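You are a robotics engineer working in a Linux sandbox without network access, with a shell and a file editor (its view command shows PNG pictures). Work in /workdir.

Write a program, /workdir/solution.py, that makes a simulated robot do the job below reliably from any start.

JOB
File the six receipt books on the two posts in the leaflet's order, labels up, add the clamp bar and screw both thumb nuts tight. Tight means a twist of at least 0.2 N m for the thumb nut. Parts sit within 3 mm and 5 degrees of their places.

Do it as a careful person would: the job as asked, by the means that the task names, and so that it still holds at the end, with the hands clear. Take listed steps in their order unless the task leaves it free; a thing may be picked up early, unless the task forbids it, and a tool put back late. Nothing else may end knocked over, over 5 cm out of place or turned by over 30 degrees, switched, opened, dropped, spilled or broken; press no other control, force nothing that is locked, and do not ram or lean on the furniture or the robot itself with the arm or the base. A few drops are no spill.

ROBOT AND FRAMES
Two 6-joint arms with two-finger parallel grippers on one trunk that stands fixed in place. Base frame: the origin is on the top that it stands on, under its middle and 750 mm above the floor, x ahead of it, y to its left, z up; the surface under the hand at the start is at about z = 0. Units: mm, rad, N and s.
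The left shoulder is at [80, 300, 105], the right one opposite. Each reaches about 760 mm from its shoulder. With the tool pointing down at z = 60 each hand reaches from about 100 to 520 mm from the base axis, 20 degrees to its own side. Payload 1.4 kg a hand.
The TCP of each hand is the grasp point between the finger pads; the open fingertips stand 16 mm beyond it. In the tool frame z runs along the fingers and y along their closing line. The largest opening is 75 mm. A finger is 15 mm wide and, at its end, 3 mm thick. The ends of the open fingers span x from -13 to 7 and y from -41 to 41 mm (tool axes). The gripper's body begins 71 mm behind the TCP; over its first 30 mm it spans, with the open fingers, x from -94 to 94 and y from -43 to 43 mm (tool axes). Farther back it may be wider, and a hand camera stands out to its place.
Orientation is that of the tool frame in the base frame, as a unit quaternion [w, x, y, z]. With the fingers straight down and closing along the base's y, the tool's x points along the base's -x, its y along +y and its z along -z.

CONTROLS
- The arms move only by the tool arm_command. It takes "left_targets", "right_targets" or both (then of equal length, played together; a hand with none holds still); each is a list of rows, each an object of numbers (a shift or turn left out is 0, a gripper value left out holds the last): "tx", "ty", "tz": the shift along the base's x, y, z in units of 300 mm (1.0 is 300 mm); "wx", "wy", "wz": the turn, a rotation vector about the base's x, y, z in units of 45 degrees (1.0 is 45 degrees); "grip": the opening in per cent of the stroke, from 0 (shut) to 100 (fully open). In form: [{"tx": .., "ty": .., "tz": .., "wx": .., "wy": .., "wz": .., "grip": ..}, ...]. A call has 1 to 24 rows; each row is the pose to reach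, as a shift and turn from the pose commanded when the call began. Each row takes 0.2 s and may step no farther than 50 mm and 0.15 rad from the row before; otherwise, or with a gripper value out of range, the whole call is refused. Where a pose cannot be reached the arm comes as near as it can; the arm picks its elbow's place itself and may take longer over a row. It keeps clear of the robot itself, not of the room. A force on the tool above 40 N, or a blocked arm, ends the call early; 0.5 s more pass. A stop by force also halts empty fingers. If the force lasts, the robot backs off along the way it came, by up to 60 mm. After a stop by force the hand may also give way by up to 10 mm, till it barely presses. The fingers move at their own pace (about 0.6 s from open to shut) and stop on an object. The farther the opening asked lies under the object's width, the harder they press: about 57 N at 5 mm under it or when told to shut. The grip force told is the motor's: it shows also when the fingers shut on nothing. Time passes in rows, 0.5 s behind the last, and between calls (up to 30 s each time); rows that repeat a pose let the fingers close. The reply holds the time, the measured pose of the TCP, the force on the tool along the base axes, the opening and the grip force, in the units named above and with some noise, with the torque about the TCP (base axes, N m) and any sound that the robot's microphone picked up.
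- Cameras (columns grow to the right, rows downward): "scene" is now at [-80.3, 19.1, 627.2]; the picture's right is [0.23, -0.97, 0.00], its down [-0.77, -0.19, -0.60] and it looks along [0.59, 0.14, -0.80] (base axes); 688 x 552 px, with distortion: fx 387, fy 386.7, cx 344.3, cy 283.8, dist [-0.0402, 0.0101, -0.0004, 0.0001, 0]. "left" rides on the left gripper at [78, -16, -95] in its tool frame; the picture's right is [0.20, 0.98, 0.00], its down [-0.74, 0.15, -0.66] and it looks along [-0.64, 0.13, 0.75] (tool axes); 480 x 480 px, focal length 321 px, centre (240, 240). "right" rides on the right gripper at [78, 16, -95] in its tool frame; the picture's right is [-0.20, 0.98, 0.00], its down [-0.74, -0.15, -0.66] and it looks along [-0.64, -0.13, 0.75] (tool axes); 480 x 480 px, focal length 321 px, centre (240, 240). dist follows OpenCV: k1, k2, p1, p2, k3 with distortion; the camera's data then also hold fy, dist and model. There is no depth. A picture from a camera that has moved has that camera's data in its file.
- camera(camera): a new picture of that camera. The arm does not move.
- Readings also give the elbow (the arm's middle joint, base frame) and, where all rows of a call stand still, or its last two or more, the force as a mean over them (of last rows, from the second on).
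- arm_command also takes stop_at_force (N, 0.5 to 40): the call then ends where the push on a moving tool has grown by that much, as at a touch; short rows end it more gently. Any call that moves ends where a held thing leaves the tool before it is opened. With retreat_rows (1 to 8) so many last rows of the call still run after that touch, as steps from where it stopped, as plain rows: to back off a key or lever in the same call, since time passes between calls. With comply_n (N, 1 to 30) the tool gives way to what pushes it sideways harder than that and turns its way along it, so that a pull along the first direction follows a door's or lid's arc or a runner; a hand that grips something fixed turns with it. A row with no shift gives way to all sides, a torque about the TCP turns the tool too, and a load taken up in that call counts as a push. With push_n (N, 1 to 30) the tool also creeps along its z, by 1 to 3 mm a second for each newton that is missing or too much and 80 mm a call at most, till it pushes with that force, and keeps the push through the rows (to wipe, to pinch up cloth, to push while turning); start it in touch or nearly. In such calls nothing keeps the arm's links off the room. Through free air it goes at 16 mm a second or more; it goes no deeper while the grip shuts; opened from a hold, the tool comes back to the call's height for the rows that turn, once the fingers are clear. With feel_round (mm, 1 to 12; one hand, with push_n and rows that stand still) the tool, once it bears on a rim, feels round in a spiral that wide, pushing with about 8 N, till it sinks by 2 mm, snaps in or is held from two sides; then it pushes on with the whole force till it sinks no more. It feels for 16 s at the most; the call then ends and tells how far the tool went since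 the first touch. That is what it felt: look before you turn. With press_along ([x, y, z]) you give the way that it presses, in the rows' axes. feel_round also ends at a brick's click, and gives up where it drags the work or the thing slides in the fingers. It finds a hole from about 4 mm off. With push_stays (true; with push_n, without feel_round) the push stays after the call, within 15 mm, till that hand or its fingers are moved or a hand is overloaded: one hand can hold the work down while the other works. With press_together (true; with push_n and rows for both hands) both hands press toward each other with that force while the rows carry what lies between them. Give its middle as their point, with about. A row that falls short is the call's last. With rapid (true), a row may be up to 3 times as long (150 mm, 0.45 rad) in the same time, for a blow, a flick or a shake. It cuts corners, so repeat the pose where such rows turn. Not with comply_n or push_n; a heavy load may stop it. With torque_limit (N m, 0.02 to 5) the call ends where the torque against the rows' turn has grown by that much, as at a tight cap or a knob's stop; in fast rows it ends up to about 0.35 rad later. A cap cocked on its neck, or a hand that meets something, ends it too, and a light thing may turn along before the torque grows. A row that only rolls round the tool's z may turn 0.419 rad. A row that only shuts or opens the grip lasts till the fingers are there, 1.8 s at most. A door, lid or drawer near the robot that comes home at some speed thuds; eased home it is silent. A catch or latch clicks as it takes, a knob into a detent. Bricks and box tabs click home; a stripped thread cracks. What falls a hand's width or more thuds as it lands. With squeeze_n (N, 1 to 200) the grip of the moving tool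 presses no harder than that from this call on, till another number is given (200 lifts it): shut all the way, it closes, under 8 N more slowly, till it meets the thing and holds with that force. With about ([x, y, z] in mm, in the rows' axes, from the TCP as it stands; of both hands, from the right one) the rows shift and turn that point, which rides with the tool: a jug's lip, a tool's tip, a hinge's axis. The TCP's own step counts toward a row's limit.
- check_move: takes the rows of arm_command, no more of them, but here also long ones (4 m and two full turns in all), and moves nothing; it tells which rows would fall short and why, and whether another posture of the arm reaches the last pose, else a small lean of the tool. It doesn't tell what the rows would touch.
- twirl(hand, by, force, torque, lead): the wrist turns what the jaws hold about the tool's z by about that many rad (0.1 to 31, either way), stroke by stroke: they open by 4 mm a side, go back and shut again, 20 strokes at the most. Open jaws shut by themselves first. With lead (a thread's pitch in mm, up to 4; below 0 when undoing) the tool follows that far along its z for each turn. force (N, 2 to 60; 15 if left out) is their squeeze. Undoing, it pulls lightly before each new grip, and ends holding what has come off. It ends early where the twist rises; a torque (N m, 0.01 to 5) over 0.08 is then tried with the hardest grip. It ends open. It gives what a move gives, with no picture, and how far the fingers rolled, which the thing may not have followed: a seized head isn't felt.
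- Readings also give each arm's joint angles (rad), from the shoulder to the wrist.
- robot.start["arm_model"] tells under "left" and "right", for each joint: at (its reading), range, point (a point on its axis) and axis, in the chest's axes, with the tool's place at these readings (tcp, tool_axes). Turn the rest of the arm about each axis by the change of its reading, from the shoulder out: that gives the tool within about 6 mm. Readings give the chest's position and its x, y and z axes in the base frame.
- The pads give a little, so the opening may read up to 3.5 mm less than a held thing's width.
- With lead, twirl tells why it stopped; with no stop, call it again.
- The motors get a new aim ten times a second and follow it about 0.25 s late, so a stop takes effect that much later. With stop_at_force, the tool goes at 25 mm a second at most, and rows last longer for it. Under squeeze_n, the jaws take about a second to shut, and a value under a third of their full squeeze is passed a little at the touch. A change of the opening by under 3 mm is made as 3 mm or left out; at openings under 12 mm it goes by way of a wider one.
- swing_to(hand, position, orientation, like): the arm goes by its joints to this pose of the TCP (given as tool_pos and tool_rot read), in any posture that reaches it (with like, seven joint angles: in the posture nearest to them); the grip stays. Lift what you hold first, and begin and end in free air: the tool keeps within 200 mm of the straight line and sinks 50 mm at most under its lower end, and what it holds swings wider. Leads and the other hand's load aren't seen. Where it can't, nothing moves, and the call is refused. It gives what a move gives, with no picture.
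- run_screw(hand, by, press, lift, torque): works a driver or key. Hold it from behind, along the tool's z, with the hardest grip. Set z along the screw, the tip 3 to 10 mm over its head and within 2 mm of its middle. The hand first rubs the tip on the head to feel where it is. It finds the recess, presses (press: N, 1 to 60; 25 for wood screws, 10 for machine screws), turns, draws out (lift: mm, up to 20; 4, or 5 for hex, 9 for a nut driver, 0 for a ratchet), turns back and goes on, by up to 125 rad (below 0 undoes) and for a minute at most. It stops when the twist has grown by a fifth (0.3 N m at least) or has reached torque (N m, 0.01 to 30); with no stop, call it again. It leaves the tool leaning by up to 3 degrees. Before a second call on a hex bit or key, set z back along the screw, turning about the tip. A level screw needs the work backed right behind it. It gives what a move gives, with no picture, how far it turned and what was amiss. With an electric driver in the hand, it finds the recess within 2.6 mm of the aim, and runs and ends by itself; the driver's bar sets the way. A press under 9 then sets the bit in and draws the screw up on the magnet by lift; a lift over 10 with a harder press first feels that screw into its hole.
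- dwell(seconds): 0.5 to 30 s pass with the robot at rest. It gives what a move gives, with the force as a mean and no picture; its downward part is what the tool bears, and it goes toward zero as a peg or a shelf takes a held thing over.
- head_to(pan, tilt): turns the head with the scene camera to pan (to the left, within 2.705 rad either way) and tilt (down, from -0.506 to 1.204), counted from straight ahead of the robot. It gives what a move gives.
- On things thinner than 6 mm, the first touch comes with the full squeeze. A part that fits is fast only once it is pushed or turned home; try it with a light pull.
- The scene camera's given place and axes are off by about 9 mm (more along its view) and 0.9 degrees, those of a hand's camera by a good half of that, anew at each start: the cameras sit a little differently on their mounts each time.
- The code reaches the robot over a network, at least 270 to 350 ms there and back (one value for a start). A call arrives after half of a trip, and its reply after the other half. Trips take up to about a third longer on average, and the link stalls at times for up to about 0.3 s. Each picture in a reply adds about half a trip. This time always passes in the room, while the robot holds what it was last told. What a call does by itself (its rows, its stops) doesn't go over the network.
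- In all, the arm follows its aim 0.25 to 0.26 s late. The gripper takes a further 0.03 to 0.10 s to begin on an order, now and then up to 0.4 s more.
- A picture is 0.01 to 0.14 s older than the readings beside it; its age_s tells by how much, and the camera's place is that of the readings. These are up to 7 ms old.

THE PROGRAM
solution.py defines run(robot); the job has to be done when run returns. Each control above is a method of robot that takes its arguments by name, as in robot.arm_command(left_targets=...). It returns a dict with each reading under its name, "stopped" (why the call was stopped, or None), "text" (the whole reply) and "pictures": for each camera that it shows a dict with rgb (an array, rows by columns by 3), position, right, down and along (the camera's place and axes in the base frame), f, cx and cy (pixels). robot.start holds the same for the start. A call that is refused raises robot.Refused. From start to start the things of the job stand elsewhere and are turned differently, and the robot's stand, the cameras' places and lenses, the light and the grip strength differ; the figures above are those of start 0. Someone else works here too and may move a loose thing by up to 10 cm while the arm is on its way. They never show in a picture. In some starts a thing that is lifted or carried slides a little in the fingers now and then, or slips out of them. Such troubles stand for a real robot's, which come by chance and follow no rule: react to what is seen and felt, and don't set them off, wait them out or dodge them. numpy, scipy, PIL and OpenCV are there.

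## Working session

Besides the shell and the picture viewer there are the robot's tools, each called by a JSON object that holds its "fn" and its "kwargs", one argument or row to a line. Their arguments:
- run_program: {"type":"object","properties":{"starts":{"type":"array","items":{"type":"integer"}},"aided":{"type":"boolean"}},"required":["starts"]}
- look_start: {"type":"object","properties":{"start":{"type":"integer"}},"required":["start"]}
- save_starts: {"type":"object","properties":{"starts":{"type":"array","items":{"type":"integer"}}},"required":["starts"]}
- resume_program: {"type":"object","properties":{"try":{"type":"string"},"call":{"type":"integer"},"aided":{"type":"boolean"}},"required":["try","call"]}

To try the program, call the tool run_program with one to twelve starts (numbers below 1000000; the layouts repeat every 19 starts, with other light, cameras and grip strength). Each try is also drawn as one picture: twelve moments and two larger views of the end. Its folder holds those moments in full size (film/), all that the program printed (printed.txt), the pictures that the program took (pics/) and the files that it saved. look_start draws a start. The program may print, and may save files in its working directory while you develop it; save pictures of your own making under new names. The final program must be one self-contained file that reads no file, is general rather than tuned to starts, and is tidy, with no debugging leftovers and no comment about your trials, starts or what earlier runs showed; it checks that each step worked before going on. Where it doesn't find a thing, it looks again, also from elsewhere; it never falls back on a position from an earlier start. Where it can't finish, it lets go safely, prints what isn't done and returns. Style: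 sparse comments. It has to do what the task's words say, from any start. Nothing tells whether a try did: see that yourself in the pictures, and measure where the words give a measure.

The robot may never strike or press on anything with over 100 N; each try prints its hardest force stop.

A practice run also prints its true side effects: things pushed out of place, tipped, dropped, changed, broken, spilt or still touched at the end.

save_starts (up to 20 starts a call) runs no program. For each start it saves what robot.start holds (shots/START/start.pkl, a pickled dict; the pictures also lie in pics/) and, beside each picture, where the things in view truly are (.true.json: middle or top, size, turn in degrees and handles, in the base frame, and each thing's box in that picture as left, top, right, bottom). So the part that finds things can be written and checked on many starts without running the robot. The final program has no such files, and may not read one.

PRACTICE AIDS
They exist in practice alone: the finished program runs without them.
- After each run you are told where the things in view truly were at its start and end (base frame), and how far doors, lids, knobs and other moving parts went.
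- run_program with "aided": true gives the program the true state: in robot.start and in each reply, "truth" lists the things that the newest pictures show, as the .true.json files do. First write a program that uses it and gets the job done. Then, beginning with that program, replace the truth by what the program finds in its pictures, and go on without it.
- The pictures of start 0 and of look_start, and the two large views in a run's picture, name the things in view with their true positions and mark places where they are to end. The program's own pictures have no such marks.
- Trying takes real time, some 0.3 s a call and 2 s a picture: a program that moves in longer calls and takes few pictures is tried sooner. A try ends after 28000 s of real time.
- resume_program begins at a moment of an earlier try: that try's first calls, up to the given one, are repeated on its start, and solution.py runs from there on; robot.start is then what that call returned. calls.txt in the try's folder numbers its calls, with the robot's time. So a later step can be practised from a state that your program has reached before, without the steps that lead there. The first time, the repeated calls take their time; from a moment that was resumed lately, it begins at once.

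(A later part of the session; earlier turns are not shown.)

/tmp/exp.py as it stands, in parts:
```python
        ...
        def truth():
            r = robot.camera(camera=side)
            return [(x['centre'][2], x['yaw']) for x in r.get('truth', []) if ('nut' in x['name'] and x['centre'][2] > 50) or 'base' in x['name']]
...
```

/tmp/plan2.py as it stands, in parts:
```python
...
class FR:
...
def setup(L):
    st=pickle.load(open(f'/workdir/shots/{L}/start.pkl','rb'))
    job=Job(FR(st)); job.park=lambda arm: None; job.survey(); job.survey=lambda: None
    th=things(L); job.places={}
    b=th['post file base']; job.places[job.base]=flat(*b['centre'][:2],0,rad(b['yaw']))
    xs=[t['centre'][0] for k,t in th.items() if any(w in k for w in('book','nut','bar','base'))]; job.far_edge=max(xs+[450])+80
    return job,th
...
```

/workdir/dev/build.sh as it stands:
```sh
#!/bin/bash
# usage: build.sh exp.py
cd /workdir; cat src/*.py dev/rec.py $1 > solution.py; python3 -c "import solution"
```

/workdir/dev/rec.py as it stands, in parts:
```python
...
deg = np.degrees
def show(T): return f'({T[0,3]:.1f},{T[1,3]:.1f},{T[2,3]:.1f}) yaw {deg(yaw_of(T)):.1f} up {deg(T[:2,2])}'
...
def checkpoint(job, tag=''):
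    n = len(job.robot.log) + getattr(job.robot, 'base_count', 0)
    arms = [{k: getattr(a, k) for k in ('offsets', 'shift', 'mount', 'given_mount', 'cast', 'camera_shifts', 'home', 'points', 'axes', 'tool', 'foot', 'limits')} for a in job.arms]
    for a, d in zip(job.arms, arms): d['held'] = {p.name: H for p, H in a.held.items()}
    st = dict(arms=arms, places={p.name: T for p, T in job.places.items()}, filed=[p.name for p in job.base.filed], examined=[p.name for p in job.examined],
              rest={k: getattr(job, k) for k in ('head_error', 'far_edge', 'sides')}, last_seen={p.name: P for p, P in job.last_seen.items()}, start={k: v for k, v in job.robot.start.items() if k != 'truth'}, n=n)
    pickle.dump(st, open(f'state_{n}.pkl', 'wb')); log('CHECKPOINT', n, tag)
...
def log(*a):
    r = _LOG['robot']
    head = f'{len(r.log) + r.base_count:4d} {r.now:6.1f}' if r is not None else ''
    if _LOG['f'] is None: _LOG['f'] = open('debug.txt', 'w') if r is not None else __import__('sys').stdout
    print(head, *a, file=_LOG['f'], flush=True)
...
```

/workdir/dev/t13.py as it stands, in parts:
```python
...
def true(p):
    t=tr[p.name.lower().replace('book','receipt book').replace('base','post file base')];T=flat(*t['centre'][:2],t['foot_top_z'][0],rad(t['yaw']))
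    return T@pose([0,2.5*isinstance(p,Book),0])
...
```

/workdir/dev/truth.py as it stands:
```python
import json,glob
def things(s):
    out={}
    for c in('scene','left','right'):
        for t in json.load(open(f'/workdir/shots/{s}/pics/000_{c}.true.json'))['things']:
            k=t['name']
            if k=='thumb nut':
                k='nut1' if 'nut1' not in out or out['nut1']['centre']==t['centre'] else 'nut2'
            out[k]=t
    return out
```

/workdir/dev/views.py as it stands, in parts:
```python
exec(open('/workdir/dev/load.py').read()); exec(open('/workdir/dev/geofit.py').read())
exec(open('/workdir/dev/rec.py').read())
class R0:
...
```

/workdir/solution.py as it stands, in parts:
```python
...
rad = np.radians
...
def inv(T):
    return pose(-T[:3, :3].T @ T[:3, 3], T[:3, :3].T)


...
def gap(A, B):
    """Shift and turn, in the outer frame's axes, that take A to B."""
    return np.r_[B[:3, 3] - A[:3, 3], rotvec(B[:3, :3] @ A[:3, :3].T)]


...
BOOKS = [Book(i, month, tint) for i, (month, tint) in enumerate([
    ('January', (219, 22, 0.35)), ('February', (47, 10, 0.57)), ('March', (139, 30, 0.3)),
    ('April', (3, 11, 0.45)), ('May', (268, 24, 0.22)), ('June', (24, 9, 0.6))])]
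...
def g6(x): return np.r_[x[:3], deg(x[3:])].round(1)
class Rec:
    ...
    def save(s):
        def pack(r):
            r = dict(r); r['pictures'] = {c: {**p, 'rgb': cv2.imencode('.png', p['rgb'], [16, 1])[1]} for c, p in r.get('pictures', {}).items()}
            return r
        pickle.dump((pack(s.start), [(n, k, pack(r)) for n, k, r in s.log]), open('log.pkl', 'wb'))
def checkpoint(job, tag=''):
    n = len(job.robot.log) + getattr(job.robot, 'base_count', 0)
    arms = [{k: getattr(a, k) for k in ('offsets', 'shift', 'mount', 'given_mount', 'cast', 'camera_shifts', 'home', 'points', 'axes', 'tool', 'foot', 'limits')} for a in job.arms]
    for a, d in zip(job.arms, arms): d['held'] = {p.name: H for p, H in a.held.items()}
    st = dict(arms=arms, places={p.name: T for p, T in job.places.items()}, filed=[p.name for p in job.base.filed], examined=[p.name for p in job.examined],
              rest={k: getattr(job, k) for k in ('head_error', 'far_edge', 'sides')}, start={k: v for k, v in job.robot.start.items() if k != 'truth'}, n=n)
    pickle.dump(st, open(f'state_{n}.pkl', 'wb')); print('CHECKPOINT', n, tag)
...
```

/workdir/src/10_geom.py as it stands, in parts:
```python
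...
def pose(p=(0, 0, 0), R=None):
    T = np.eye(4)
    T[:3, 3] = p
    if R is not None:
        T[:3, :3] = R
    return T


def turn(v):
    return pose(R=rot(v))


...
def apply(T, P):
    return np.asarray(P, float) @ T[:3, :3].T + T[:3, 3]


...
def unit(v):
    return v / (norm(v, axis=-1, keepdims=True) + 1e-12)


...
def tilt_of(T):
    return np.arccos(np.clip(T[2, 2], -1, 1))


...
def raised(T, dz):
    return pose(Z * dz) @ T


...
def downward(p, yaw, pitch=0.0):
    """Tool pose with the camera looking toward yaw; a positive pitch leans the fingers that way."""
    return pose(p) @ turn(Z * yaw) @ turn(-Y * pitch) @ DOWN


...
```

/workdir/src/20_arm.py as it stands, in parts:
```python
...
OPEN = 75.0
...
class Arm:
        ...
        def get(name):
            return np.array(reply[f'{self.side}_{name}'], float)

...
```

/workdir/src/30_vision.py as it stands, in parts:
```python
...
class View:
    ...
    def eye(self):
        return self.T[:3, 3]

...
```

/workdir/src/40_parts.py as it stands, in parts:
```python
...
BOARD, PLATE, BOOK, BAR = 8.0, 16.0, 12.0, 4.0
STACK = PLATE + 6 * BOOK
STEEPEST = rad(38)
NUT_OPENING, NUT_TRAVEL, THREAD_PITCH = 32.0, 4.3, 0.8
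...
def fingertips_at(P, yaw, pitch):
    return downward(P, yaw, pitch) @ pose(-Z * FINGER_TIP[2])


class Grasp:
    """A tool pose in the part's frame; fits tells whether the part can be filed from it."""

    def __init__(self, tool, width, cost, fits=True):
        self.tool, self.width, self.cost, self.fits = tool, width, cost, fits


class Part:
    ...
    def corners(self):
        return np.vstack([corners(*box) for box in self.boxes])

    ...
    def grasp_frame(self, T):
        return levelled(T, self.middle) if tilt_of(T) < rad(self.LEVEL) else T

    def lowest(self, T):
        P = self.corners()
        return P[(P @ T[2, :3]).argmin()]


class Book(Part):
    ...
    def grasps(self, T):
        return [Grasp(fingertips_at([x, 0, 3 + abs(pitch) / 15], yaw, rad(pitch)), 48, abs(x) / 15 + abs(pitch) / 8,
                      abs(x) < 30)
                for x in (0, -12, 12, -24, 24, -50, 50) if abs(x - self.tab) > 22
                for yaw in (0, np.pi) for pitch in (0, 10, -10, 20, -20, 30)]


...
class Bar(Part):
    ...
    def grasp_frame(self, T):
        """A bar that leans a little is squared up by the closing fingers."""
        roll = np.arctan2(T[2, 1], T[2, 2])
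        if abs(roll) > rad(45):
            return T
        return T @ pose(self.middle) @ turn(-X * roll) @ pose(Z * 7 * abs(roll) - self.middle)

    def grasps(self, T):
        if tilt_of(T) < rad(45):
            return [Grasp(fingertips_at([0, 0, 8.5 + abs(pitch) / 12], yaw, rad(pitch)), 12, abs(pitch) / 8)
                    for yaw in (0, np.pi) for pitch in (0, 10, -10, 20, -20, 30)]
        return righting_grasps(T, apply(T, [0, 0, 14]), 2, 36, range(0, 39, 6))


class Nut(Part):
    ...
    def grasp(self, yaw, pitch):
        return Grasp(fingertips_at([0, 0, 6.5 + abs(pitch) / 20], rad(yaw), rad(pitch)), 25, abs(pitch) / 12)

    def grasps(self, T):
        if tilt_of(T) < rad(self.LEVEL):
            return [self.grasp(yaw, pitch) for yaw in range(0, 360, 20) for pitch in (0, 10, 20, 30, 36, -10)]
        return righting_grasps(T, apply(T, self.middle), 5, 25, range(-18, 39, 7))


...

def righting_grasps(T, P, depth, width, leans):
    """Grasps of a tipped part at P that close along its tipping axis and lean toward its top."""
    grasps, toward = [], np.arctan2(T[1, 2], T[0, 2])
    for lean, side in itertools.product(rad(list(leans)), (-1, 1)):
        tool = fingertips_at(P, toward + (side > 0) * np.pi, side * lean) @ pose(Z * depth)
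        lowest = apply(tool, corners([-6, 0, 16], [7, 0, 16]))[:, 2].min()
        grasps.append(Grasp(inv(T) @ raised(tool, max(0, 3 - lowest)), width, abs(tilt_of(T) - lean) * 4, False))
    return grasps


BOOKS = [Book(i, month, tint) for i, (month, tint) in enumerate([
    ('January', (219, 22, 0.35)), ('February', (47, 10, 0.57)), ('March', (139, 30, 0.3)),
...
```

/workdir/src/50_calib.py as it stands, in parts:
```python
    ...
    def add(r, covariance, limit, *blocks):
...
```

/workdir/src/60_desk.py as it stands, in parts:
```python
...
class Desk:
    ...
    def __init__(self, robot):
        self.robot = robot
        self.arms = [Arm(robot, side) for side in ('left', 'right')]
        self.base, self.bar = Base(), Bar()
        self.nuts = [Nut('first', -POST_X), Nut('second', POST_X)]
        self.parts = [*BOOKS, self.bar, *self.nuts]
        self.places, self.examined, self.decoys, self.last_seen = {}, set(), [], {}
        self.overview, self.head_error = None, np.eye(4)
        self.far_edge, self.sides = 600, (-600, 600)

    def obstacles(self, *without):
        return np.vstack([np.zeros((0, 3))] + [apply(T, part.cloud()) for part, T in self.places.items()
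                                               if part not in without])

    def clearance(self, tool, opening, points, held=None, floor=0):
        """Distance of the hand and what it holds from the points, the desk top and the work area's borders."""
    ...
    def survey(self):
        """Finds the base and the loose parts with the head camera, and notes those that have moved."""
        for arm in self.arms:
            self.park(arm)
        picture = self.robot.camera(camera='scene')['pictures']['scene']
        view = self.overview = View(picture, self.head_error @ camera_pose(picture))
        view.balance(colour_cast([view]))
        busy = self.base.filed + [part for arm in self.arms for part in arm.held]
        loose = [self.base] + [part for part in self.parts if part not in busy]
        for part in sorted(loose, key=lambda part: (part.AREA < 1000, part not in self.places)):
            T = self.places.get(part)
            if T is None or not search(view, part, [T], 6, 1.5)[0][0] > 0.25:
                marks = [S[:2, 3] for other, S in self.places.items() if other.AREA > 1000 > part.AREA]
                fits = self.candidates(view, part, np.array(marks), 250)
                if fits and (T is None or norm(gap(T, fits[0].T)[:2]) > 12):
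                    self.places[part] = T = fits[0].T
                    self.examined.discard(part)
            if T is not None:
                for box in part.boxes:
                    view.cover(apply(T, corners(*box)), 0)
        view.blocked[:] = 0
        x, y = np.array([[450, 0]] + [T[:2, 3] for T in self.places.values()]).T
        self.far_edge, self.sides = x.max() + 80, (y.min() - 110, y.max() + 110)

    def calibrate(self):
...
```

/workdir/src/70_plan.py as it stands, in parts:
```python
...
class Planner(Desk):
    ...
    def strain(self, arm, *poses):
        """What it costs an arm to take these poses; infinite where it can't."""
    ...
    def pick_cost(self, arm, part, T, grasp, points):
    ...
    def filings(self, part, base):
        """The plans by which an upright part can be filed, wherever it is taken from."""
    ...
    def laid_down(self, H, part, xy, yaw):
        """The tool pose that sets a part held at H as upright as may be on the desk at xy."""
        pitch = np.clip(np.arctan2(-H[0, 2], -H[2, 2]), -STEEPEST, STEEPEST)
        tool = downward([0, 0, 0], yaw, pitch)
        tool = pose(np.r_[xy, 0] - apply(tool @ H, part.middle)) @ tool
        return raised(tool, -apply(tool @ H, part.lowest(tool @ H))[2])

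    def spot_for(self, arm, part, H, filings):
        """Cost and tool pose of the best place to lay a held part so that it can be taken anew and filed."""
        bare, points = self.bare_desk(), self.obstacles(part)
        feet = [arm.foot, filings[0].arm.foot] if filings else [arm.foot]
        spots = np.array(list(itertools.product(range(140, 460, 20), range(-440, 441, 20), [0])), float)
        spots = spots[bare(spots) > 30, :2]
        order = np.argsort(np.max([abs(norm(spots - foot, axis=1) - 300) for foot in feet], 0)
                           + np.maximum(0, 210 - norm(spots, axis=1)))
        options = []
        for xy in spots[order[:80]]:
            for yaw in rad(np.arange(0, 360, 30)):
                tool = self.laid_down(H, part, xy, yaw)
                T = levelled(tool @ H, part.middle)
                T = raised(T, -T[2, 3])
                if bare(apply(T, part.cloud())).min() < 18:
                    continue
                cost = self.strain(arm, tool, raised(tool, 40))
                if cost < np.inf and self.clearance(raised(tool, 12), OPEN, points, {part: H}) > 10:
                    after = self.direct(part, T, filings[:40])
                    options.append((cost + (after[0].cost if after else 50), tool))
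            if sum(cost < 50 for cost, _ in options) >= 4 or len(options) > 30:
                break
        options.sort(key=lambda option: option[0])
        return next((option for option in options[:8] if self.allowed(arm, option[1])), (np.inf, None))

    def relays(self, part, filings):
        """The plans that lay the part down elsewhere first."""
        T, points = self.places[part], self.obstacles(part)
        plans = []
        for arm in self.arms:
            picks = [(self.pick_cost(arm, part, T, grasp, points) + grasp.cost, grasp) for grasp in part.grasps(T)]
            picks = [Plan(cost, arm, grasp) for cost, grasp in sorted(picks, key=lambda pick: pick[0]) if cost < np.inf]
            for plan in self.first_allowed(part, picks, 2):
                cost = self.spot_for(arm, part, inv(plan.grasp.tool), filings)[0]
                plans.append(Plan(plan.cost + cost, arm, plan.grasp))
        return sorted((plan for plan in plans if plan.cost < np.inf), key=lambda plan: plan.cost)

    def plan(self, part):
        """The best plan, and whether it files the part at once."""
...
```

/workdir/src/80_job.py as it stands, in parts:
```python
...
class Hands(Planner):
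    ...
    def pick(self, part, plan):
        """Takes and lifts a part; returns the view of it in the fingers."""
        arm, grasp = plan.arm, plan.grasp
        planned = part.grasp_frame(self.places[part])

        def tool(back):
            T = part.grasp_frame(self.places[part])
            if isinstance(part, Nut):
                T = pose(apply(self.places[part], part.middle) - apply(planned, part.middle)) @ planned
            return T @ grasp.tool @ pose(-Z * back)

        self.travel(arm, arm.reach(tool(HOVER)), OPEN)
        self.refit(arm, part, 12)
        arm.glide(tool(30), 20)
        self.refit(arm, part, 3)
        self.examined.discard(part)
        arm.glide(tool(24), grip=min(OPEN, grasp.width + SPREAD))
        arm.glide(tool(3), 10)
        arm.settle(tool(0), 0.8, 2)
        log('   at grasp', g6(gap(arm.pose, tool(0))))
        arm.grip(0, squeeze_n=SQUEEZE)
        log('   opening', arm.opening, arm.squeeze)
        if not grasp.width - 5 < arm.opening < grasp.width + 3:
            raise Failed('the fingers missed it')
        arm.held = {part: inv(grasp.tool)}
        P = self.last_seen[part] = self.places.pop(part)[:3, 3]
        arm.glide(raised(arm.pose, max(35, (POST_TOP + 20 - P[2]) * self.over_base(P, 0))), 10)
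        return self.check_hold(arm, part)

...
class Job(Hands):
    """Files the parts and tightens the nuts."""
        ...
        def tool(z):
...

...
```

```bash
cd /workdir && cat > /tmp/plan3.py <<'EOF'
exec(open('/tmp/plan2.py').read().split("if __name__")[0])
for L,k in ((0,0),(0,1),(4,1),(6,0)):
    st=pickle.load(open(f'/workdir/shots/{L}/start.pkl','rb'))
    job=Job(FR(st)); job.park=lambda arm: None; job.survey(); n=job.nuts[k]
    for p in BOOKS+[job.bar]: job.places.pop(p,None)
    T=job.places[n]; pts=job.obstacles(n); print(L,show(T),job.far_edge,job.sides)
    a=job.arms[1]
    for g in n.grasps(T)[-8:]:
        fr=n.grasp_frame(T); tool=fr@g.tool
        print('   ',tool[:3,2],tool[:3,3],job.strain(a,tool,tool@pose(-Z*30)),job.clearance(tool,41,pts,floor=-50),job.clearance(tool,41,pts,floor=apply(fr,n.lowest(fr))[2]-1))
EOF
python3 /tmp/plan3.py
```

```text
0 (328.9,-284.7,16.4) yaw 172.5 up [ 5.27 40.26] 530.0 (np.float64(-394.66891484454743), np.float64(447.34930024372704))
    [ 0.92  0.22 -0.33] [ 319.47 -279.98   12.96] inf -11.402110599622027 -58.07008883719023
    [ 0.92  0.22 -0.33] [ 319.25 -280.1    13.11] inf -11.25692696442782 -57.924905201996026
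    [ 0.96  0.13 -0.25] [ 318.67 -279.24   12.33] inf -20.932552445598787 -67.600530683167
    [ 0.96  0.13 -0.25] [ 318.36 -279.41   12.54] inf -20.730578371313996 -67.3985566088822
    [ 0.98  0.04 -0.17] [ 318.11 -278.44   11.61] inf -29.89559814018577 -76.56357637775398
    [ 0.98  0.04 -0.17] [ 317.72 -278.65   11.87] inf -29.639844595054612 -76.30782283262282
    [ 1.   -0.04 -0.08] [ 317.8  -277.59   10.81] inf -38.157629316504256 -84.82560755407246
    [ 1.   -0.04 -0.08] [ 317.32 -277.84   11.11] inf -37.85190899681194 -84.51988723438015
0 (438.6,-205.2,5.5) yaw -79.3 up [-41.32  -7.86] 530.0 (np.float64(-394.66891484454743), np.float64(447.34930024372704))
    [ 0.53  0.61 -0.59] [ 425.38 -213.33   18.95] 0 7.1868053587867 -11.689964472926725
    [ 0.53  0.61 -0.59] [ 425.38 -213.33   18.95] 0 7.186805358786614 -18.622201216247667
    [ 0.59  0.51 -0.62] [ 424.72 -212.23   19.36] 0 7.186805358786643 -10.578357565979061
    [ 0.59  0.51 -0.62] [ 424.72 -212.23   19.36] 0 7.186805358786614 -13.05121499312451
    [ 0.64  0.41 -0.65] [ 424.16 -211.05   19.67] 0 7.186805358786643 -10.093632379702171
    [ 0.64  0.41 -0.65] [ 424.16 -211.05   19.67] 0 7.186805358786614 -9.904184794418896
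    [ 0.68  0.29 -0.67] [ 423.7  -209.81   19.87] 0 7.186805358786643 -9.537707098138373
    [ 0.68  0.29 -0.67] [ 423.7  -209.81   19.87] 0 7.186805358786614 -9.429142188685361
4 (464.5,-163.1,5.7) yaw -51.9 up [-33.08 -25.87] 660.7077250401285 (np.float64(-384.9256836660337), np.float64(368.98343324112477))
    [ 0.19  0.79 -0.59] [ 456.53 -176.34   19.17] inf 0.0 -11.685976768800609
    [ 0.19  0.79 -0.59] [ 456.53 -176.34   19.17] 0 0.0 -18.62619930627678
    [ 0.29  0.72 -0.63] [ 455.45 -175.67   19.58] inf 0.0 -10.570282902642306
    [ 0.29  0.72 -0.63] [ 455.45 -175.67   19.58] 0 0.0 -13.04047692750993
    [ 0.38  0.65 -0.65] [ 454.41 -174.88   19.89] inf 1.760991152936299 -10.085257719564945
    [ 0.38  0.65 -0.65] [ 454.41 -174.88   19.89] 0 0.0 -9.894773172409321
    [ 0.47  0.57 -0.67] [ 453.43 -173.97   20.09] 2.2814497453604465 9.224077184219063 -9.528829780231915
    [ 0.47  0.57 -0.67] [ 453.43 -173.97   20.09] 0 0.0 -9.419364787837784
6 (518.8,-234.0,7.1) yaw -55.2 up [-34.75 -23.64] 598.7542560441345 (np.float64(-429.8615321344053), np.float64(343.0251125369323))
    [ 0.25  0.78 -0.58] [ 509.83 -246.74   20.47] inf -2.2823387621763302 -12.952532458472504
    [ 0.25  0.78 -0.58] [ 509.83 -246.74   20.47] 0 -2.2823387621762805 -19.5572049821292
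    [ 0.34  0.71 -0.62] [ 508.8  -245.99   20.89] inf 3.428301775805352 -10.628675603543016
    [ 0.34  0.71 -0.62] [ 508.8  -245.99   20.89] 0 0.0 -13.610452020955222
    [ 0.43  0.63 -0.65] [ 507.83 -245.13   21.21] inf 3.4283017758054086 -10.153181502847396
    [ 0.43  0.63 -0.65] [ 507.83 -245.13   21.21] 0 0.0 -9.953334674639866
    [ 0.51  0.54 -0.67] [ 506.92 -244.16   21.43] inf 3.799257273638644 -9.605427859531162
    [ 0.51  0.54 -0.67] [ 506.92 -244.16   21.43] 0 0.0 -9.486245644361329
```

```bash
cd /workdir && python3 - <<'EOF'
def sub(path, old, new):
    s=open(path).read(); assert s.count(old)==1, (path, old, s.count(old)); open(path,'w').write(s.replace(old,new))
sub('src/40_parts.py',"return righting_grasps(T, apply(T, self.middle), 5, 25, range(-18, 39, 7))","return righting_grasps(self.grasp_frame(T), apply(T, self.middle), 5, 25, range(-18, 39, 7))")
sub('src/40_parts.py',"return righting_grasps(T, apply(T, [0, 0, 14]), 2, 36, range(0, 39, 6))","return righting_grasps(self.grasp_frame(T), apply(T, [0, 0, 14]), 2, 36, range(0, 39, 6))")
sub('src/60_desk.py','''        x, y = np.array([[450, 0]] + [T[:2, 3] for T in self.places.values()]).T
        self.far_edge, self.sides = x.max() + 80, (y.min() - 110, y.max() + 110)
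''','''        self.widen_borders()

    def widen_borders(self):
        """The desk is taken to be free as far as the parts have been seen to lie."""
        for x, y in (T[:2, 3] for T in self.places.values()):
            self.far_edge = max(self.far_edge, x + 80)
            self.sides = min(self.sides[0], y - 110), max(self.sides[1], y + 110)
''')
sub('src/60_desk.py',"self.far_edge, self.sides = 600, (-600, 600)","self.far_edge, self.sides = 560, (-400, 400)")
sub('src/60_desk.py','''            self.places[part] = T
            self.examined.add(part)
''','''            self.places[part] = T
            self.examined.add(part)
            self.widen_borders()
''')
EOF
python3 - <<'EOF'
exec(open('/workdir/dev/truth.py').read())
for L in range(19):
    th=things(L)
    print(L, [(k[:12],t['centre'],t['size'],t['yaw']) for k,t in th.items() if not any(w in k for w in('book','nut','bar','post file'))])
for L in (7,11): print(things(L).get('clamp bar'), things(L)['post file base'])
EOF
```

```text
Traceback (most recent call last):
  File "<stdin>", line 4, in <module>
KeyError: 'size'
```

```bash
cd /workdir && python3 - <<'EOF'
exec(open('/workdir/dev/truth.py').read())
for L in range(19):
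    th=things(L)
    print(L, [(k[:12],t.get('centre') or t.get('top'),t.get('size'),t.get('yaw')) for k,t in th.items() if not any(w in k for w in('book','nut','bar','post file'))])
for L in (7,11): print(things(L).get('clamp bar'), things(L)['post file base'])
EOF
```

```text
0 [('left receipt', [301.0, 343.0, 4.0], [200.0, 300.0, 8.0], -92.0), ('ballpoint pe', [271.0, -320.0, 4.0], [139.0, 8.0, 9.0], -172.0), ('right receip', [292.0, -151.0, 4.0], [200.0, 300.0, 8.0], -97.0), ('tape roll', [655.0, 385.0, 24.0], [92.0, 88.0, 48.0], 180.0), ('file cover', [519.0, -591.0, 44.0], None, None), ('lever arch f', [520.0, -590.0, 23.0], [330.0, 285.0, 45.0], 138.0)]
1 [('left receipt', [360.0, 300.0, 4.0], [200.0, 300.0, 8.0], -90.0), ('right receip', [349.0, -219.0, 4.0], [200.0, 300.0, 8.0], -87.0), ('ballpoint pe', [321.0, -370.0, 4.0], [139.0, 8.0, 9.0], -172.0), ('tape roll', [705.0, 335.0, 24.0], [92.0, 88.0, 48.0], 180.0), ('file cover', [569.0, -641.0, 44.0], None, None), ('lever arch f', [570.0, -640.0, 23.0], [330.0, 285.0, 45.0], 138.0)]
2 [('left receipt', [296.0, 337.0, 4.0], [200.0, 300.0, 8.0], -87.0), ('ballpoint pe', [271.0, -320.0, 4.0], [139.0, 8.0, 9.0], -172.0), ('right receip', [344.0, -162.0, 4.0], [200.0, 300.0, 8.0], -95.0), ('tape roll', [655.0, 385.0, 24.0], [92.0, 88.0, 48.0], 180.0), ('file cover', [519.0, -591.0, 44.0], None, None), ('lever arch f', [520.0, -590.0, 23.0], [330.0, 285.0, 45.0], 138.0)]
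3 [('left receipt', [312.0, 363.0, 4.0], [200.0, 300.0, 8.0], -92.0), ('ballpoint pe', [271.0, -320.0, 4.0], [139.0, 8.0, 9.0], -172.0), ('right receip', [325.0, -179.0, 4.0], [200.0, 300.0, 8.0], -88.0), ('tape roll', [655.0, 385.0, 24.0], [92.0, 88.0, 48.0], 180.0), ('file cover', [519.0, -591.0, 44.0], None, None), ('receipt file', [675.0, 107.0, 133.0], [420.0, 193.0, 265.0], -91.0)]
4 [('right receip', [324.0, -274.0, 4.0], [200.0, 300.0, 8.0], -92.0), ('left receipt', [296.0, 258.0, 4.0], [200.0, 300.0, 8.0], -94.0), ('ballpoint pe', [271.0, -420.0, 4.0], [139.0, 8.0, 9.0], -172.0), ('tape roll', [655.0, 285.0, 24.0], [92.0, 88.0, 48.0], 180.0), ('receipt file', [645.0, 8.0, 133.0], [420.0, 193.0, 265.0], -88.0), ('label packet', [795.0, -320.0, 2.0], [105.0, 190.0, 4.0], -166.0)]
5 [('right receip', [354.0, -296.0, 4.0], [200.0, 300.0, 8.0], -93.0), ('left receipt', [370.0, 206.0, 4.0], [200.0, 300.0, 8.0], -88.0), ('ballpoint pe', [321.0, -470.0, 4.0], [139.0, 8.0, 9.0], -172.0), ('tape roll', [705.0, 235.0, 24.0], [92.0, 88.0, 48.0], 180.0), ('receipt file', [740.0, -45.0, 133.0], [420.0, 193.0, 265.0], -90.0)]
6 [('right receip', [357.0, -307.0, 4.0], [200.0, 300.0, 8.0], -81.0), ('left receipt', [351.0, 189.0, 4.0], [200.0, 300.0, 8.0], -92.0), ('ballpoint pe', [321.0, -470.0, 4.0], [139.0, 8.0, 9.0], -172.0), ('tape roll', [705.0, 235.0, 24.0], [92.0, 88.0, 48.0], 180.0), ('receipt file', [690.0, -38.0, 133.0], [420.0, 193.0, 265.0], -91.0)]
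7 [('right receip', [379.0, -284.0, 4.0], [200.0, 300.0, 8.0], -96.0), ('left receipt', [349.0, 205.0, 4.0], [200.0, 300.0, 8.0], -111.0), ('ballpoint pe', [321.0, -470.0, 4.0], [139.0, 8.0, 9.0], -172.0), ('tape roll', [705.0, 235.0, 24.0], [92.0, 88.0, 48.0], 180.0), ('receipt file', [740.0, -45.0, 133.0], [420.0, 193.0, 265.0], -90.0)]
8 [('left receipt', [374.0, 232.0, 4.0], [200.0, 300.0, 8.0], -87.0), ('right receip', [367.0, -253.0, 4.0], [200.0, 300.0, 8.0], -91.0), ('ballpoint pe', [321.0, -420.0, 4.0], [139.0, 8.0, 9.0], -172.0), ('tape roll', [705.0, 285.0, 24.0], [92.0, 88.0, 48.0], 180.0), ('file cover', [569.0, -691.0, 44.0], None, None), ('lever arch f', [570.0, -690.0, 23.0], [330.0, 285.0, 45.0], 138.0)]
9 [('left receipt', [310.0, 350.0, 4.0], [200.0, 300.0, 8.0], -90.0), ('ballpoint pe', [271.0, -320.0, 4.0], [139.0, 8.0, 9.0], -172.0), ('right receip', [327.0, -154.0, 4.0], [200.0, 300.0, 8.0], -81.0), ('tape roll', [655.0, 385.0, 24.0], [92.0, 88.0, 48.0], 180.0), ('receipt file', [633.0, 108.0, 133.0], [420.0, 193.0, 265.0], -88.0), ('file cover', [519.0, -591.0, 44.0], None, None)]
10 [('right receip', [348.0, -297.0, 4.0], [200.0, 300.0, 8.0], -100.0), ('left receipt', [372.0, 214.0, 4.0], [200.0, 300.0, 8.0], -89.0), ('ballpoint pe', [321.0, -470.0, 4.0], [139.0, 8.0, 9.0], -172.0), ('tape roll', [705.0, 235.0, 24.0], [92.0, 88.0, 48.0], 180.0), ('receipt file', [741.0, -39.0, 133.0], [420.0, 193.0, 265.0], -93.0)]
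11 [('ballpoint pe', [321.0, -270.0, 4.0], [139.0, 8.0, 9.0], -172.0), ('left receipt', [348.0, 398.0, 4.0], [200.0, 300.0, 8.0], -87.0), ('right receip', [327.0, -112.0, 4.0], [200.0, 300.0, 8.0], -91.0), ('file cover', [476.0, -616.0, 119.0], None, None), ('lever arch f', [570.0, -540.0, 23.0], [330.0, 285.0, 45.0], 138.0)]
12 [('left receipt', [335.0, 314.0, 4.0], [200.0, 300.0, 8.0], -95.0), ('right receip', [360.0, -220.0, 4.0], [200.0, 300.0, 8.0], -90.0), ('ballpoint pe', [321.0, -370.0, 4.0], [139.0, 8.0, 9.0], -172.0), ('tape roll', [705.0, 335.0, 24.0], [92.0, 88.0, 48.0], 180.0), ('file cover', [569.0, -641.0, 44.0], None, None), ('lever arch f', [570.0, -640.0, 23.0], [330.0, 285.0, 45.0], 138.0)]
13 [('right receip', [332.0, -321.0, 4.0], [200.0, 300.0, 8.0], -83.0), ('left receipt', [340.0, 207.0, 4.0], [200.0, 300.0, 8.0], -90.0), ('ballpoint pe', [321.0, -470.0, 4.0], [139.0, 8.0, 9.0], -172.0), ('tape roll', [705.0, 235.0, 24.0], [92.0, 88.0, 48.0], 180.0), ('receipt file', [740.0, -45.0, 133.0], [420.0, 193.0, 265.0], -90.0)]
14 [('left receipt', [296.0, 352.0, 4.0], [200.0, 300.0, 8.0], -98.0), ('ballpoint pe', [271.0, -320.0, 4.0], [139.0, 8.0, 9.0], -172.0), ('right receip', [310.0, -180.0, 4.0], [200.0, 300.0, 8.0], -93.0), ('tape roll', [655.0, 385.0, 24.0], [92.0, 88.0, 48.0], 180.0), ('file cover', [519.0, -591.0, 44.0], None, None), ('lever arch f', [520.0, -590.0, 23.0], [330.0, 285.0, 45.0], 138.0)]
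15 [('ballpoint pe', [321.0, -270.0, 4.0], [139.0, 8.0, 9.0], -172.0), ('left receipt', [378.0, 411.0, 4.0], [200.0, 300.0, 8.0], -89.0), ('right receip', [309.0, -132.0, 4.0], [200.0, 300.0, 8.0], -92.0), ('file cover', [476.0, -616.0, 119.0], None, None), ('lever arch f', [570.0, -540.0, 23.0], [330.0, 285.0, 45.0], 138.0)]
16 [('right receip', [360.0, -320.0, 4.0], [200.0, 300.0, 8.0], -90.0), ('left receipt', [364.0, 192.0, 4.0], [200.0, 300.0, 8.0], -84.0), ('ballpoint pe', [321.0, -470.0, 4.0], [139.0, 8.0, 9.0], -172.0), ('tape roll', [705.0, 235.0, 24.0], [92.0, 88.0, 48.0], 180.0), ('receipt file', [740.0, -45.0, 133.0], [420.0, 193.0, 265.0], -90.0)]
17 [('ballpoint pe', [321.0, -270.0, 4.0], [139.0, 8.0, 9.0], -172.0), ('left receipt', [351.0, 391.0, 4.0], [200.0, 300.0, 8.0], -95.0), ('right receip', [360.0, -120.0, 4.0], [200.0, 300.0, 8.0], -90.0), ('file cover', [476.0, -616.0, 119.0], None, None), ('lever arch f', [570.0, -540.0, 23.0], [330.0, 285.0, 45.0], 138.0)]
18 [('ballpoint pe', [321.0, -270.0, 4.0], [139.0, 8.0, 9.0], -172.0), ('left receipt', [390.0, 412.0, 4.0], [200.0, 300.0, 8.0], -99.0), ('right receip', [326.0, -118.0, 4.0], [200.0, 300.0, 8.0], -93.0), ('file cover', [476.0, -616.0, 119.0], None, None), ('lever arch f', [570.0, -540.0, 23.0], [330.0, 285.0, 45.0], 138.0)]
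{'name': 'clamp bar', 'centre': [513.0, 130.0, 8.0], 'size': [120.0, 18.0, 20.0], 'yaw': -109.0, 'tilt': 99, 'foot_top_z': [-2.0, 18.0]} {'name': 'post file base', 'centre': [438.0, -21.0, 51.0], 'size': [190.0, 90.0, 103.0], 'yaw': 176.0, 'tilt': 0, 'foot_top_z': [0.0, 103.0]}
{'name': 'clamp bar', 'centre': [371.0, 278.0, 8.0], 'size': [120.0, 18.0, 20.0], 'yaw': -1.0, 'tilt': 99, 'foot_top_z': [-2.0, 18.0]} {'name': 'post file base', 'centre': [383.0, 172.0, 51.0], 'size': [190.0, 90.0, 103.0], 'yaw': -91.0, 'tilt': 0, 'foot_top_z': [0.0, 103.0]}
```

```bash
cd /workdir && python3 - <<'EOF'
def sub(path, old, new):
    s=open(path).read(); assert s.count(old)==1, (path, old, s.count(old)); open(path,'w').write(s.replace(old,new))
sub('src/60_desk.py','''        self.widen_borders()

    def widen_borders(self):
        """The desk is taken to be free as far as the parts have been seen to lie."""
        for x, y in (T[:2, 3] for T in self.places.values()):
            self.far_edge = max(self.far_edge, x + 80)
            self.sides = min(self.sides[0], y - 110), max(self.sides[1], y + 110)
''','''        self.set_borders()

    def set_borders(self):
        """The desk is taken to be free as far as parts have been seen to lie."""
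        self.spots_seen += [self.places[part][:2, 3] for part in self.examined if part in self.places]
        x, y = np.array(self.spots_seen + [T[:2, 3] for T in self.places.values()]).T
        self.far_edge, self.sides = x.max() + 80, (y.min() - 110, y.max() + 110)
''')
sub('src/60_desk.py',"        self.far_edge, self.sides = 560, (-400, 400)\n","        self.spots_seen = [(450, -270), (450, 270)]\n        self.set_borders()\n")
sub('src/60_desk.py','self.widen_borders()','self.set_borders()')
sub('dev/rec.py',"('head_error', 'far_edge', 'sides')","('head_error', 'far_edge', 'sides', 'spots_seen')")
EOF
cat > /tmp/plan3.py <<'EOF'
exec(open('/tmp/plan2.py').read().split("if __name__")[0])
for L in (7,11):
    job,th=setup(L); job.base.filed=list(BOOKS); b=job.bar; t=th['clamp bar']
    for s in (0,180):
        job.places[b]=T=pose(t['centre'])@turn(Z*rad(t['yaw']+s))@turn(X*rad(99))@pose(-Z*10)
        job.set_borders()
        fil=job.filings(b,job.places[job.base]); pts=job.obstacles(b)
        print(L,show(T),[round(job.pick_cost(a,b,T,g,pts),1) for a in job.arms for g in b.grasps(T)])
        for p in job.relays(b,fil):
            H=inv(p.grasp.tool); c,tool=job.spot_for(p.arm,b,H,fil)
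            print('    ',round(p.cost,1),p.arm.side,(T@p.grasp.tool)[:3,2],(T@p.grasp.tool)[:3,3],'laid',show(tool@H),round(deg(tilt_of(tool@H))))
EOF
python3 /tmp/plan3.py
```

```text
7 (522.3,126.8,9.6) yaw -109.0 up [-53.51  18.42] [inf, inf, inf, np.float64(2.6), inf, 0, inf, 0, inf, 0, inf, 0, inf, 0, inf, inf, inf, inf, inf, inf, inf, inf, inf, inf, inf, inf, inf, inf]
     7.9 left [ 0.56 -0.19 -0.81] [501.48 133.97  20.06] laid (222.5,4.4,3.8) yaw -30.0 up [-12.11 -20.97] 25
     8.3 left [ 0.47 -0.16 -0.87] [502.65 133.57  20.36] laid (223.1,5.4,4.6) yaw -30.0 up [-14.75 -25.56] 31
7 (503.7,133.2,9.6) yaw 71.0 up [ 53.51 -18.42] [inf, inf, inf, inf, inf, inf, inf, inf, inf, inf, inf, inf, inf, inf, inf, inf, inf, inf, inf, inf, inf, inf, inf, inf, inf, inf, inf, inf]
11 (371.2,287.9,9.6) yaw -1.0 up [ -0.99 -56.58] [inf, inf, inf, inf, inf, inf, inf, inf, inf, inf, inf, inf, inf, inf, inf, inf, inf, inf, inf, inf, inf, inf, inf, inf, inf, inf, inf, inf]
11 (370.8,268.1,9.6) yaw 179.0 up [ 0.99 56.58] [inf, inf, inf, inf, 0, inf, 0, inf, 0, inf, inf, inf, inf, inf, inf, inf, inf, inf, inf, inf, inf, inf, inf, inf, inf, inf, inf, inf]
     7.2 left [-0.01 -0.41 -0.91] [371.17 287.64  20.16] laid (240.0,67.2,5.4) yaw -0.0 up [ -0.   -34.48] 37
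     7.7 left [-0.01 -0.31 -0.95] [371.14 286.28  20.69] laid (240.0,68.2,6.1) yaw -0.0 up [ -0.   -39.08] 43
```

```bash
cd /workdir && python3 - <<'EOF'
import json,cv2,numpy as np
ims=[]
for L in (7,11):
    for c in ('scene','left'):
        th=[t for t in json.load(open(f'shots/{L}/pics/000_{c}.true.json'))['things'] if t['name']=='clamp bar']
        if not th: continue
        b=th[0]['box']; x,y=(b[0]+b[2])//2,(b[1]+b[3])//2; r=45 if c=='scene' else 110
        im=cv2.copyMakeBorder(cv2.imread(f'shots/{L}/pics/000_{c}.png'),r,r,r,r,0)[y:y+2*r,x:x+2*r]
        im=cv2.resize(im,(500,500),interpolation=cv2.INTER_CUBIC); cv2.putText(im,f'{L} {c}',(5,20),0,0.7,(0,255,255),2); ims.append(im)
cv2.imwrite('pics/a.png',np.hstack(ims))
EOF
```

```text
(no output)
```

View /workdir/pics/a.png

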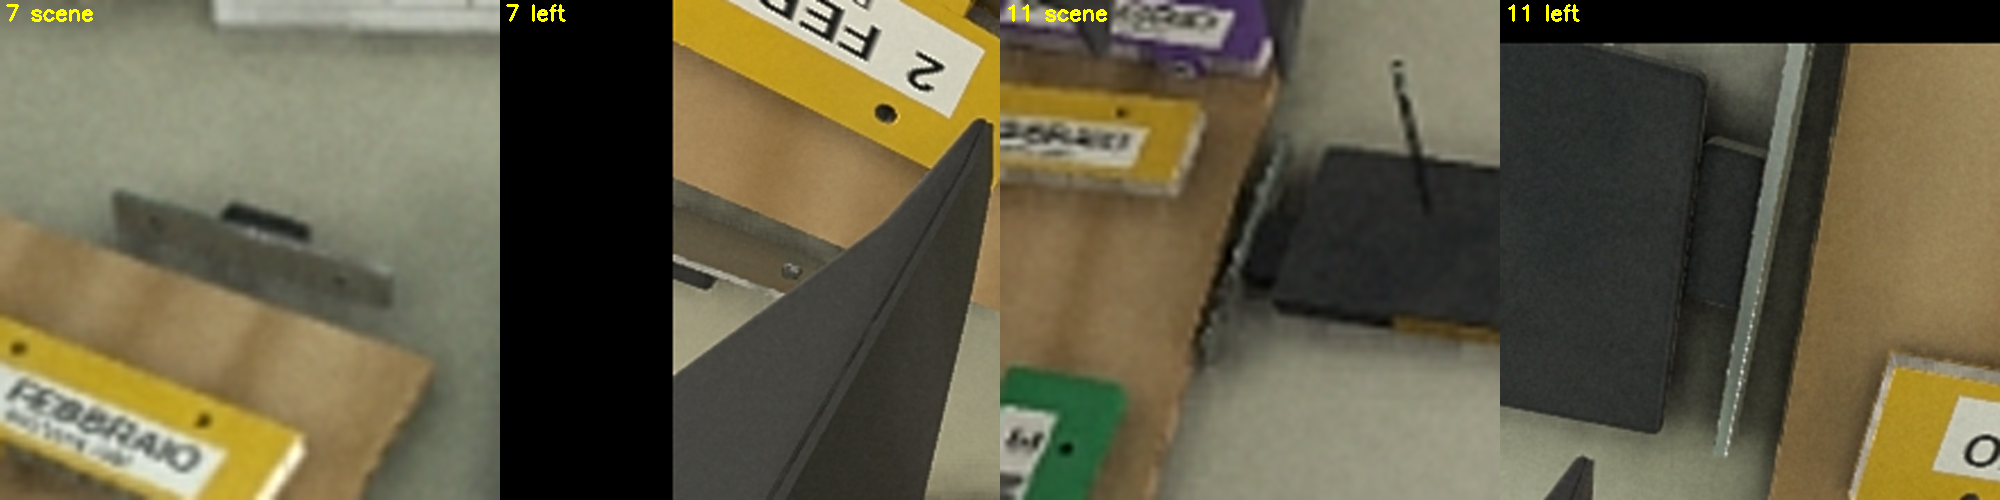

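```bash
cd /workdir && python3 - <<'EOF'
def sub(path, old, new):
    s=open(path).read(); assert s.count(old)==1, (path, old, s.count(old)); open(path,'w').write(s.replace(old,new))
sub('src/40_parts.py','''    """A tool pose in the part's frame; fits tells whether the part can be filed from it."""

    def __init__(self, tool, width, cost, fits=True):
        self.tool, self.width, self.cost, self.fits = tool, width, cost, fits
''','''    """A tool pose in the part's frame.

    fits tells whether the part can be filed from it, squared how the closing fingers turn the part."""

    def __init__(self, tool, width, cost, fits=True, squared=np.eye(4)):
        self.tool, self.held = squared @ tool, inv(tool)
        self.width, self.cost, self.fits = width, cost, fits
''')
sub('src/40_parts.py','''        return righting_grasps(self.grasp_frame(T), apply(T, [0, 0, 14]), 2, 36, range(0, 39, 6))
''','''        up = np.sign(T[2, 1])
        plate, low_edge = pose(Z * BAR / 2) @ turn(-X * up * np.pi / 2), pose(-Y * up * 9)
        return [Grasp(plate @ fingertips_at([x, 0, 0], yaw, rad(pitch)), BAR, abs(x) / 15 + abs(pitch) / 8 + lean / 15,
                      False, low_edge @ turn(-X * up * rad(lean)) @ inv(low_edge))
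                for x in (-32, 32, -45, 45) for yaw in (0, np.pi) for pitch in (0, 15, -15) for lean in (0, 9, 18, 27)]
''')
sub('src/40_parts.py','''        return righting_grasps(self.grasp_frame(T), apply(T, self.middle), 5, 25, range(-18, 39, 7))
''','''        T, grasps = self.grasp_frame(T), []
        toward = np.arctan2(T[1, 2], T[0, 2])
        for lean, side in itertools.product(rad(np.arange(-18, 39, 7)), (-1, 1)):
            tool = fingertips_at(apply(T, self.middle), toward + (side > 0) * np.pi, side * lean) @ pose(Z * 5)
            lowest = apply(tool, corners([-6, 0, 16], [7, 0, 16]))[:, 2].min()
            grasps.append(Grasp(inv(T) @ raised(tool, max(0, 3 - lowest)), 25, abs(tilt_of(T) - lean) * 4, False))
        return grasps
''')
s=open('src/40_parts.py').read()
a=s.index("def righting_grasps"); b=s.index("BOOKS = [")
open('src/40_parts.py','w').write(s[:a]+s[b:])
sub('src/40_parts.py','STEEPEST = rad(38)','STEEPEST = rad([50, 38, 0])')
sub('src/70_plan.py','''        pitch = np.clip(np.arctan2(-H[0, 2], -H[2, 2]), -STEEPEST, STEEPEST)
        tool = downward([0, 0, 0], yaw, pitch)
''','''        lean = unit(np.cross(Z, H[:3, 2])) * (np.pi - tilt_of(H))
        tool = downward([0, 0, 0], yaw) @ turn(np.clip(lean, -STEEPEST, STEEPEST))
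''')
sub('src/70_plan.py','''self.clearance(raised(tool, 12), OPEN, points, {part: H}) > 10:''','''self.clearance(tool, OPEN, points, {part: H}, floor=-50) > 10:''')
sub('src/70_plan.py','part, inv(plan.grasp.tool), filings)','part, plan.grasp.held, filings)')
sub('src/80_job.py','arm.held = {part: inv(grasp.tool)}','arm.held = {part: grasp.held}')
EOF
python3 /tmp/plan3.py 2>&1 | sed 's/np.float64//g' | cut -c1-400; sed -i 's/H=inv(p.grasp.tool)/H=p.grasp.held/' /tmp/plan3.py;  python3 /tmp/plan3.py 2>&1 | grep laid
```

```text
7 (522.3,126.8,9.6) yaw -109.0 up [-53.51  18.42] [0, inf, inf, inf, 0, inf, inf, inf, 0, inf, inf, inf, 0, inf, inf, inf, 0, inf, inf, inf, 0, inf, inf, inf, 0, inf, inf, inf, 0, inf, inf, inf, inf, inf, inf, inf, 0, inf, inf, inf, inf, inf, inf, inf, 0, inf, inf, inf, 0, inf, inf, inf, 0, inf, inf, inf, 0, inf, inf, inf, 0, inf, inf, inf, 0, inf, inf, inf, (0.1), inf, inf, inf, 0, inf, inf, inf,
     5.7 left [ 0.15 -0.05 -0.99] [528.52 158.5   25.05] laid (220.0,7.7,5.8) yaw 0.0 up [  0.   -36.83] 40
     8.7 left [ 0.15 -0.05 -0.99] [528.52 158.5   25.05] laid (213.3,3.9,5.8) yaw 60.0 up [ 31.89 -18.41] 40
7 (503.7,133.2,9.6) yaw 71.0 up [ 53.51 -18.42] [inf, (2.2), 0, 0, inf, inf, inf, inf, inf, (1.9), 0, 0, inf, (2.8), 0, 0, inf, (2.2), 0, 0, inf, inf, inf, inf, inf, (2.5), 0, 0, inf, (2.4), 0, 0, inf, inf, 0, 0, inf, (2.2), 0, 0, inf, (2.8), 0, 0, inf, (2.4), 0, 0, inf, (2.2), 0, 0, inf, inf, inf, inf, inf, (1.7), 0, 0, inf, inf, 0, 0, inf, (2.1), 0, 0, inf, inf, inf, inf, inf, (2.6), 0, 0, inf, 
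     6.9 left [ 0.15 -0.05 -0.99] [490.08 104.05  25.68] laid (220.0,10.2,7.6) yaw 0.0 up [  0.   -48.59] 58
     9.9 left [ 0.15 -0.05 -0.99] [490.08 104.05  25.68] laid (211.2,5.1,7.6) yaw 60.0 up [ 42.08 -24.29] 58
11 (371.2,287.9,9.6) yaw -1.0 up [ -0.99 -56.58] [inf, (1.8), 0, 0, inf, (1.8), 0, 0, inf, inf, (8.9), (1.8), inf, inf, inf, inf, inf, inf, inf, inf, inf, inf, inf, inf, inf, (1.8), 0, 0, inf, inf, 0, 0, inf, inf, inf, inf, inf, inf, inf, inf, inf, inf, inf, inf, inf, inf, inf, inf, inf, (1.8), 0, 0, inf, (1.8), 0, 0, inf, inf, inf, (1.5), inf, inf, inf, inf, inf, inf, inf, inf, inf, inf, inf, inf
     5.3 left [-0.   -0.16 -0.99] [339.24 291.78  25.68] laid (240.0,70.2,7.6) yaw 0.0 up [  0.   -48.59] 58
     5.3 left [-0.   -0.16 -0.99] [403.23 290.66  25.68] laid (200.0,50.2,7.6) yaw 0.0 up [  0.   -48.59] 58
11 (370.8,268.1,9.6) yaw 179.0 up [ 0.99 56.58] [inf, inf, inf, inf, inf, inf, inf, inf, inf, inf, inf, inf, inf, inf, inf, inf, inf, inf, inf, inf, inf, inf, inf, inf, inf, inf, inf, inf, inf, inf, inf, inf, inf, inf, inf, inf, inf, inf, inf, inf, inf, inf, inf, inf, inf, inf, inf, inf, inf, inf, inf, inf, inf, inf, inf, inf, inf, inf, inf, inf, inf, inf, inf, inf, inf, inf, inf, inf, inf, inf, i
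     5.7 left [ 0.15 -0.05 -0.99] [528.52 158.5   25.05] laid (220.0,7.7,5.8) yaw 0.0 up [  0.   -36.83] 40
     8.7 left [ 0.15 -0.05 -0.99] [528.52 158.5   25.05] laid (213.3,3.9,5.8) yaw 60.0 up [ 31.89 -18.41] 40
     6.9 left [ 0.15 -0.05 -0.99] [490.08 104.05  25.68] laid (220.0,7.7,5.8) yaw 0.0 up [  0.   -36.83] 40
     9.9 left [ 0.15 -0.05 -0.99] [490.08 104.05  25.68] laid (213.3,3.9,5.8) yaw 60.0 up [ 31.89 -18.41] 40
     5.3 left [-0.   -0.16 -0.99] [339.24 291.78  25.68] laid (240.0,67.7,5.8) yaw 0.0 up [  0.   -36.83] 40
     5.3 left [-0.   -0.16 -0.99] [403.23 290.66  25.68] laid (200.0,47.7,5.8) yaw 0.0 up [  0.   -36.83] 40
```

```bash
cd /workdir && cat > dev/full.py <<'EOF'
_run = run
def _wrap():
    fit, prepare = Job.fit, Job.prepare
    def fit2(self, part):
        fit(self, part); checkpoint(self, part.name)
    def prepare2(self):
        prepare(self); checkpoint(self, 'calibrated')
        for a in self.arms: log('calib', a.side, deg(a.offsets), a.shift, g6(gap(a.given_mount, a.mount)))
        for p, T in self.places.items(): log('place', p.name, show(T), p in self.examined)
    Job.fit, Job.prepare = fit2, prepare2
_wrap()
def run(robot):
    robot = Rec(robot)
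    try:
        _run(robot)
        log('END')
    except Exception:
        log(traceback.format_exc()); print(traceback.format_exc()[-300:])
    finally:
        robot.save()
EOF
dev/build.sh dev/full.py; python3 -m pyflakes solution.py 2>&1 | head
```

```text
python3.13: No module named pyflakes
```

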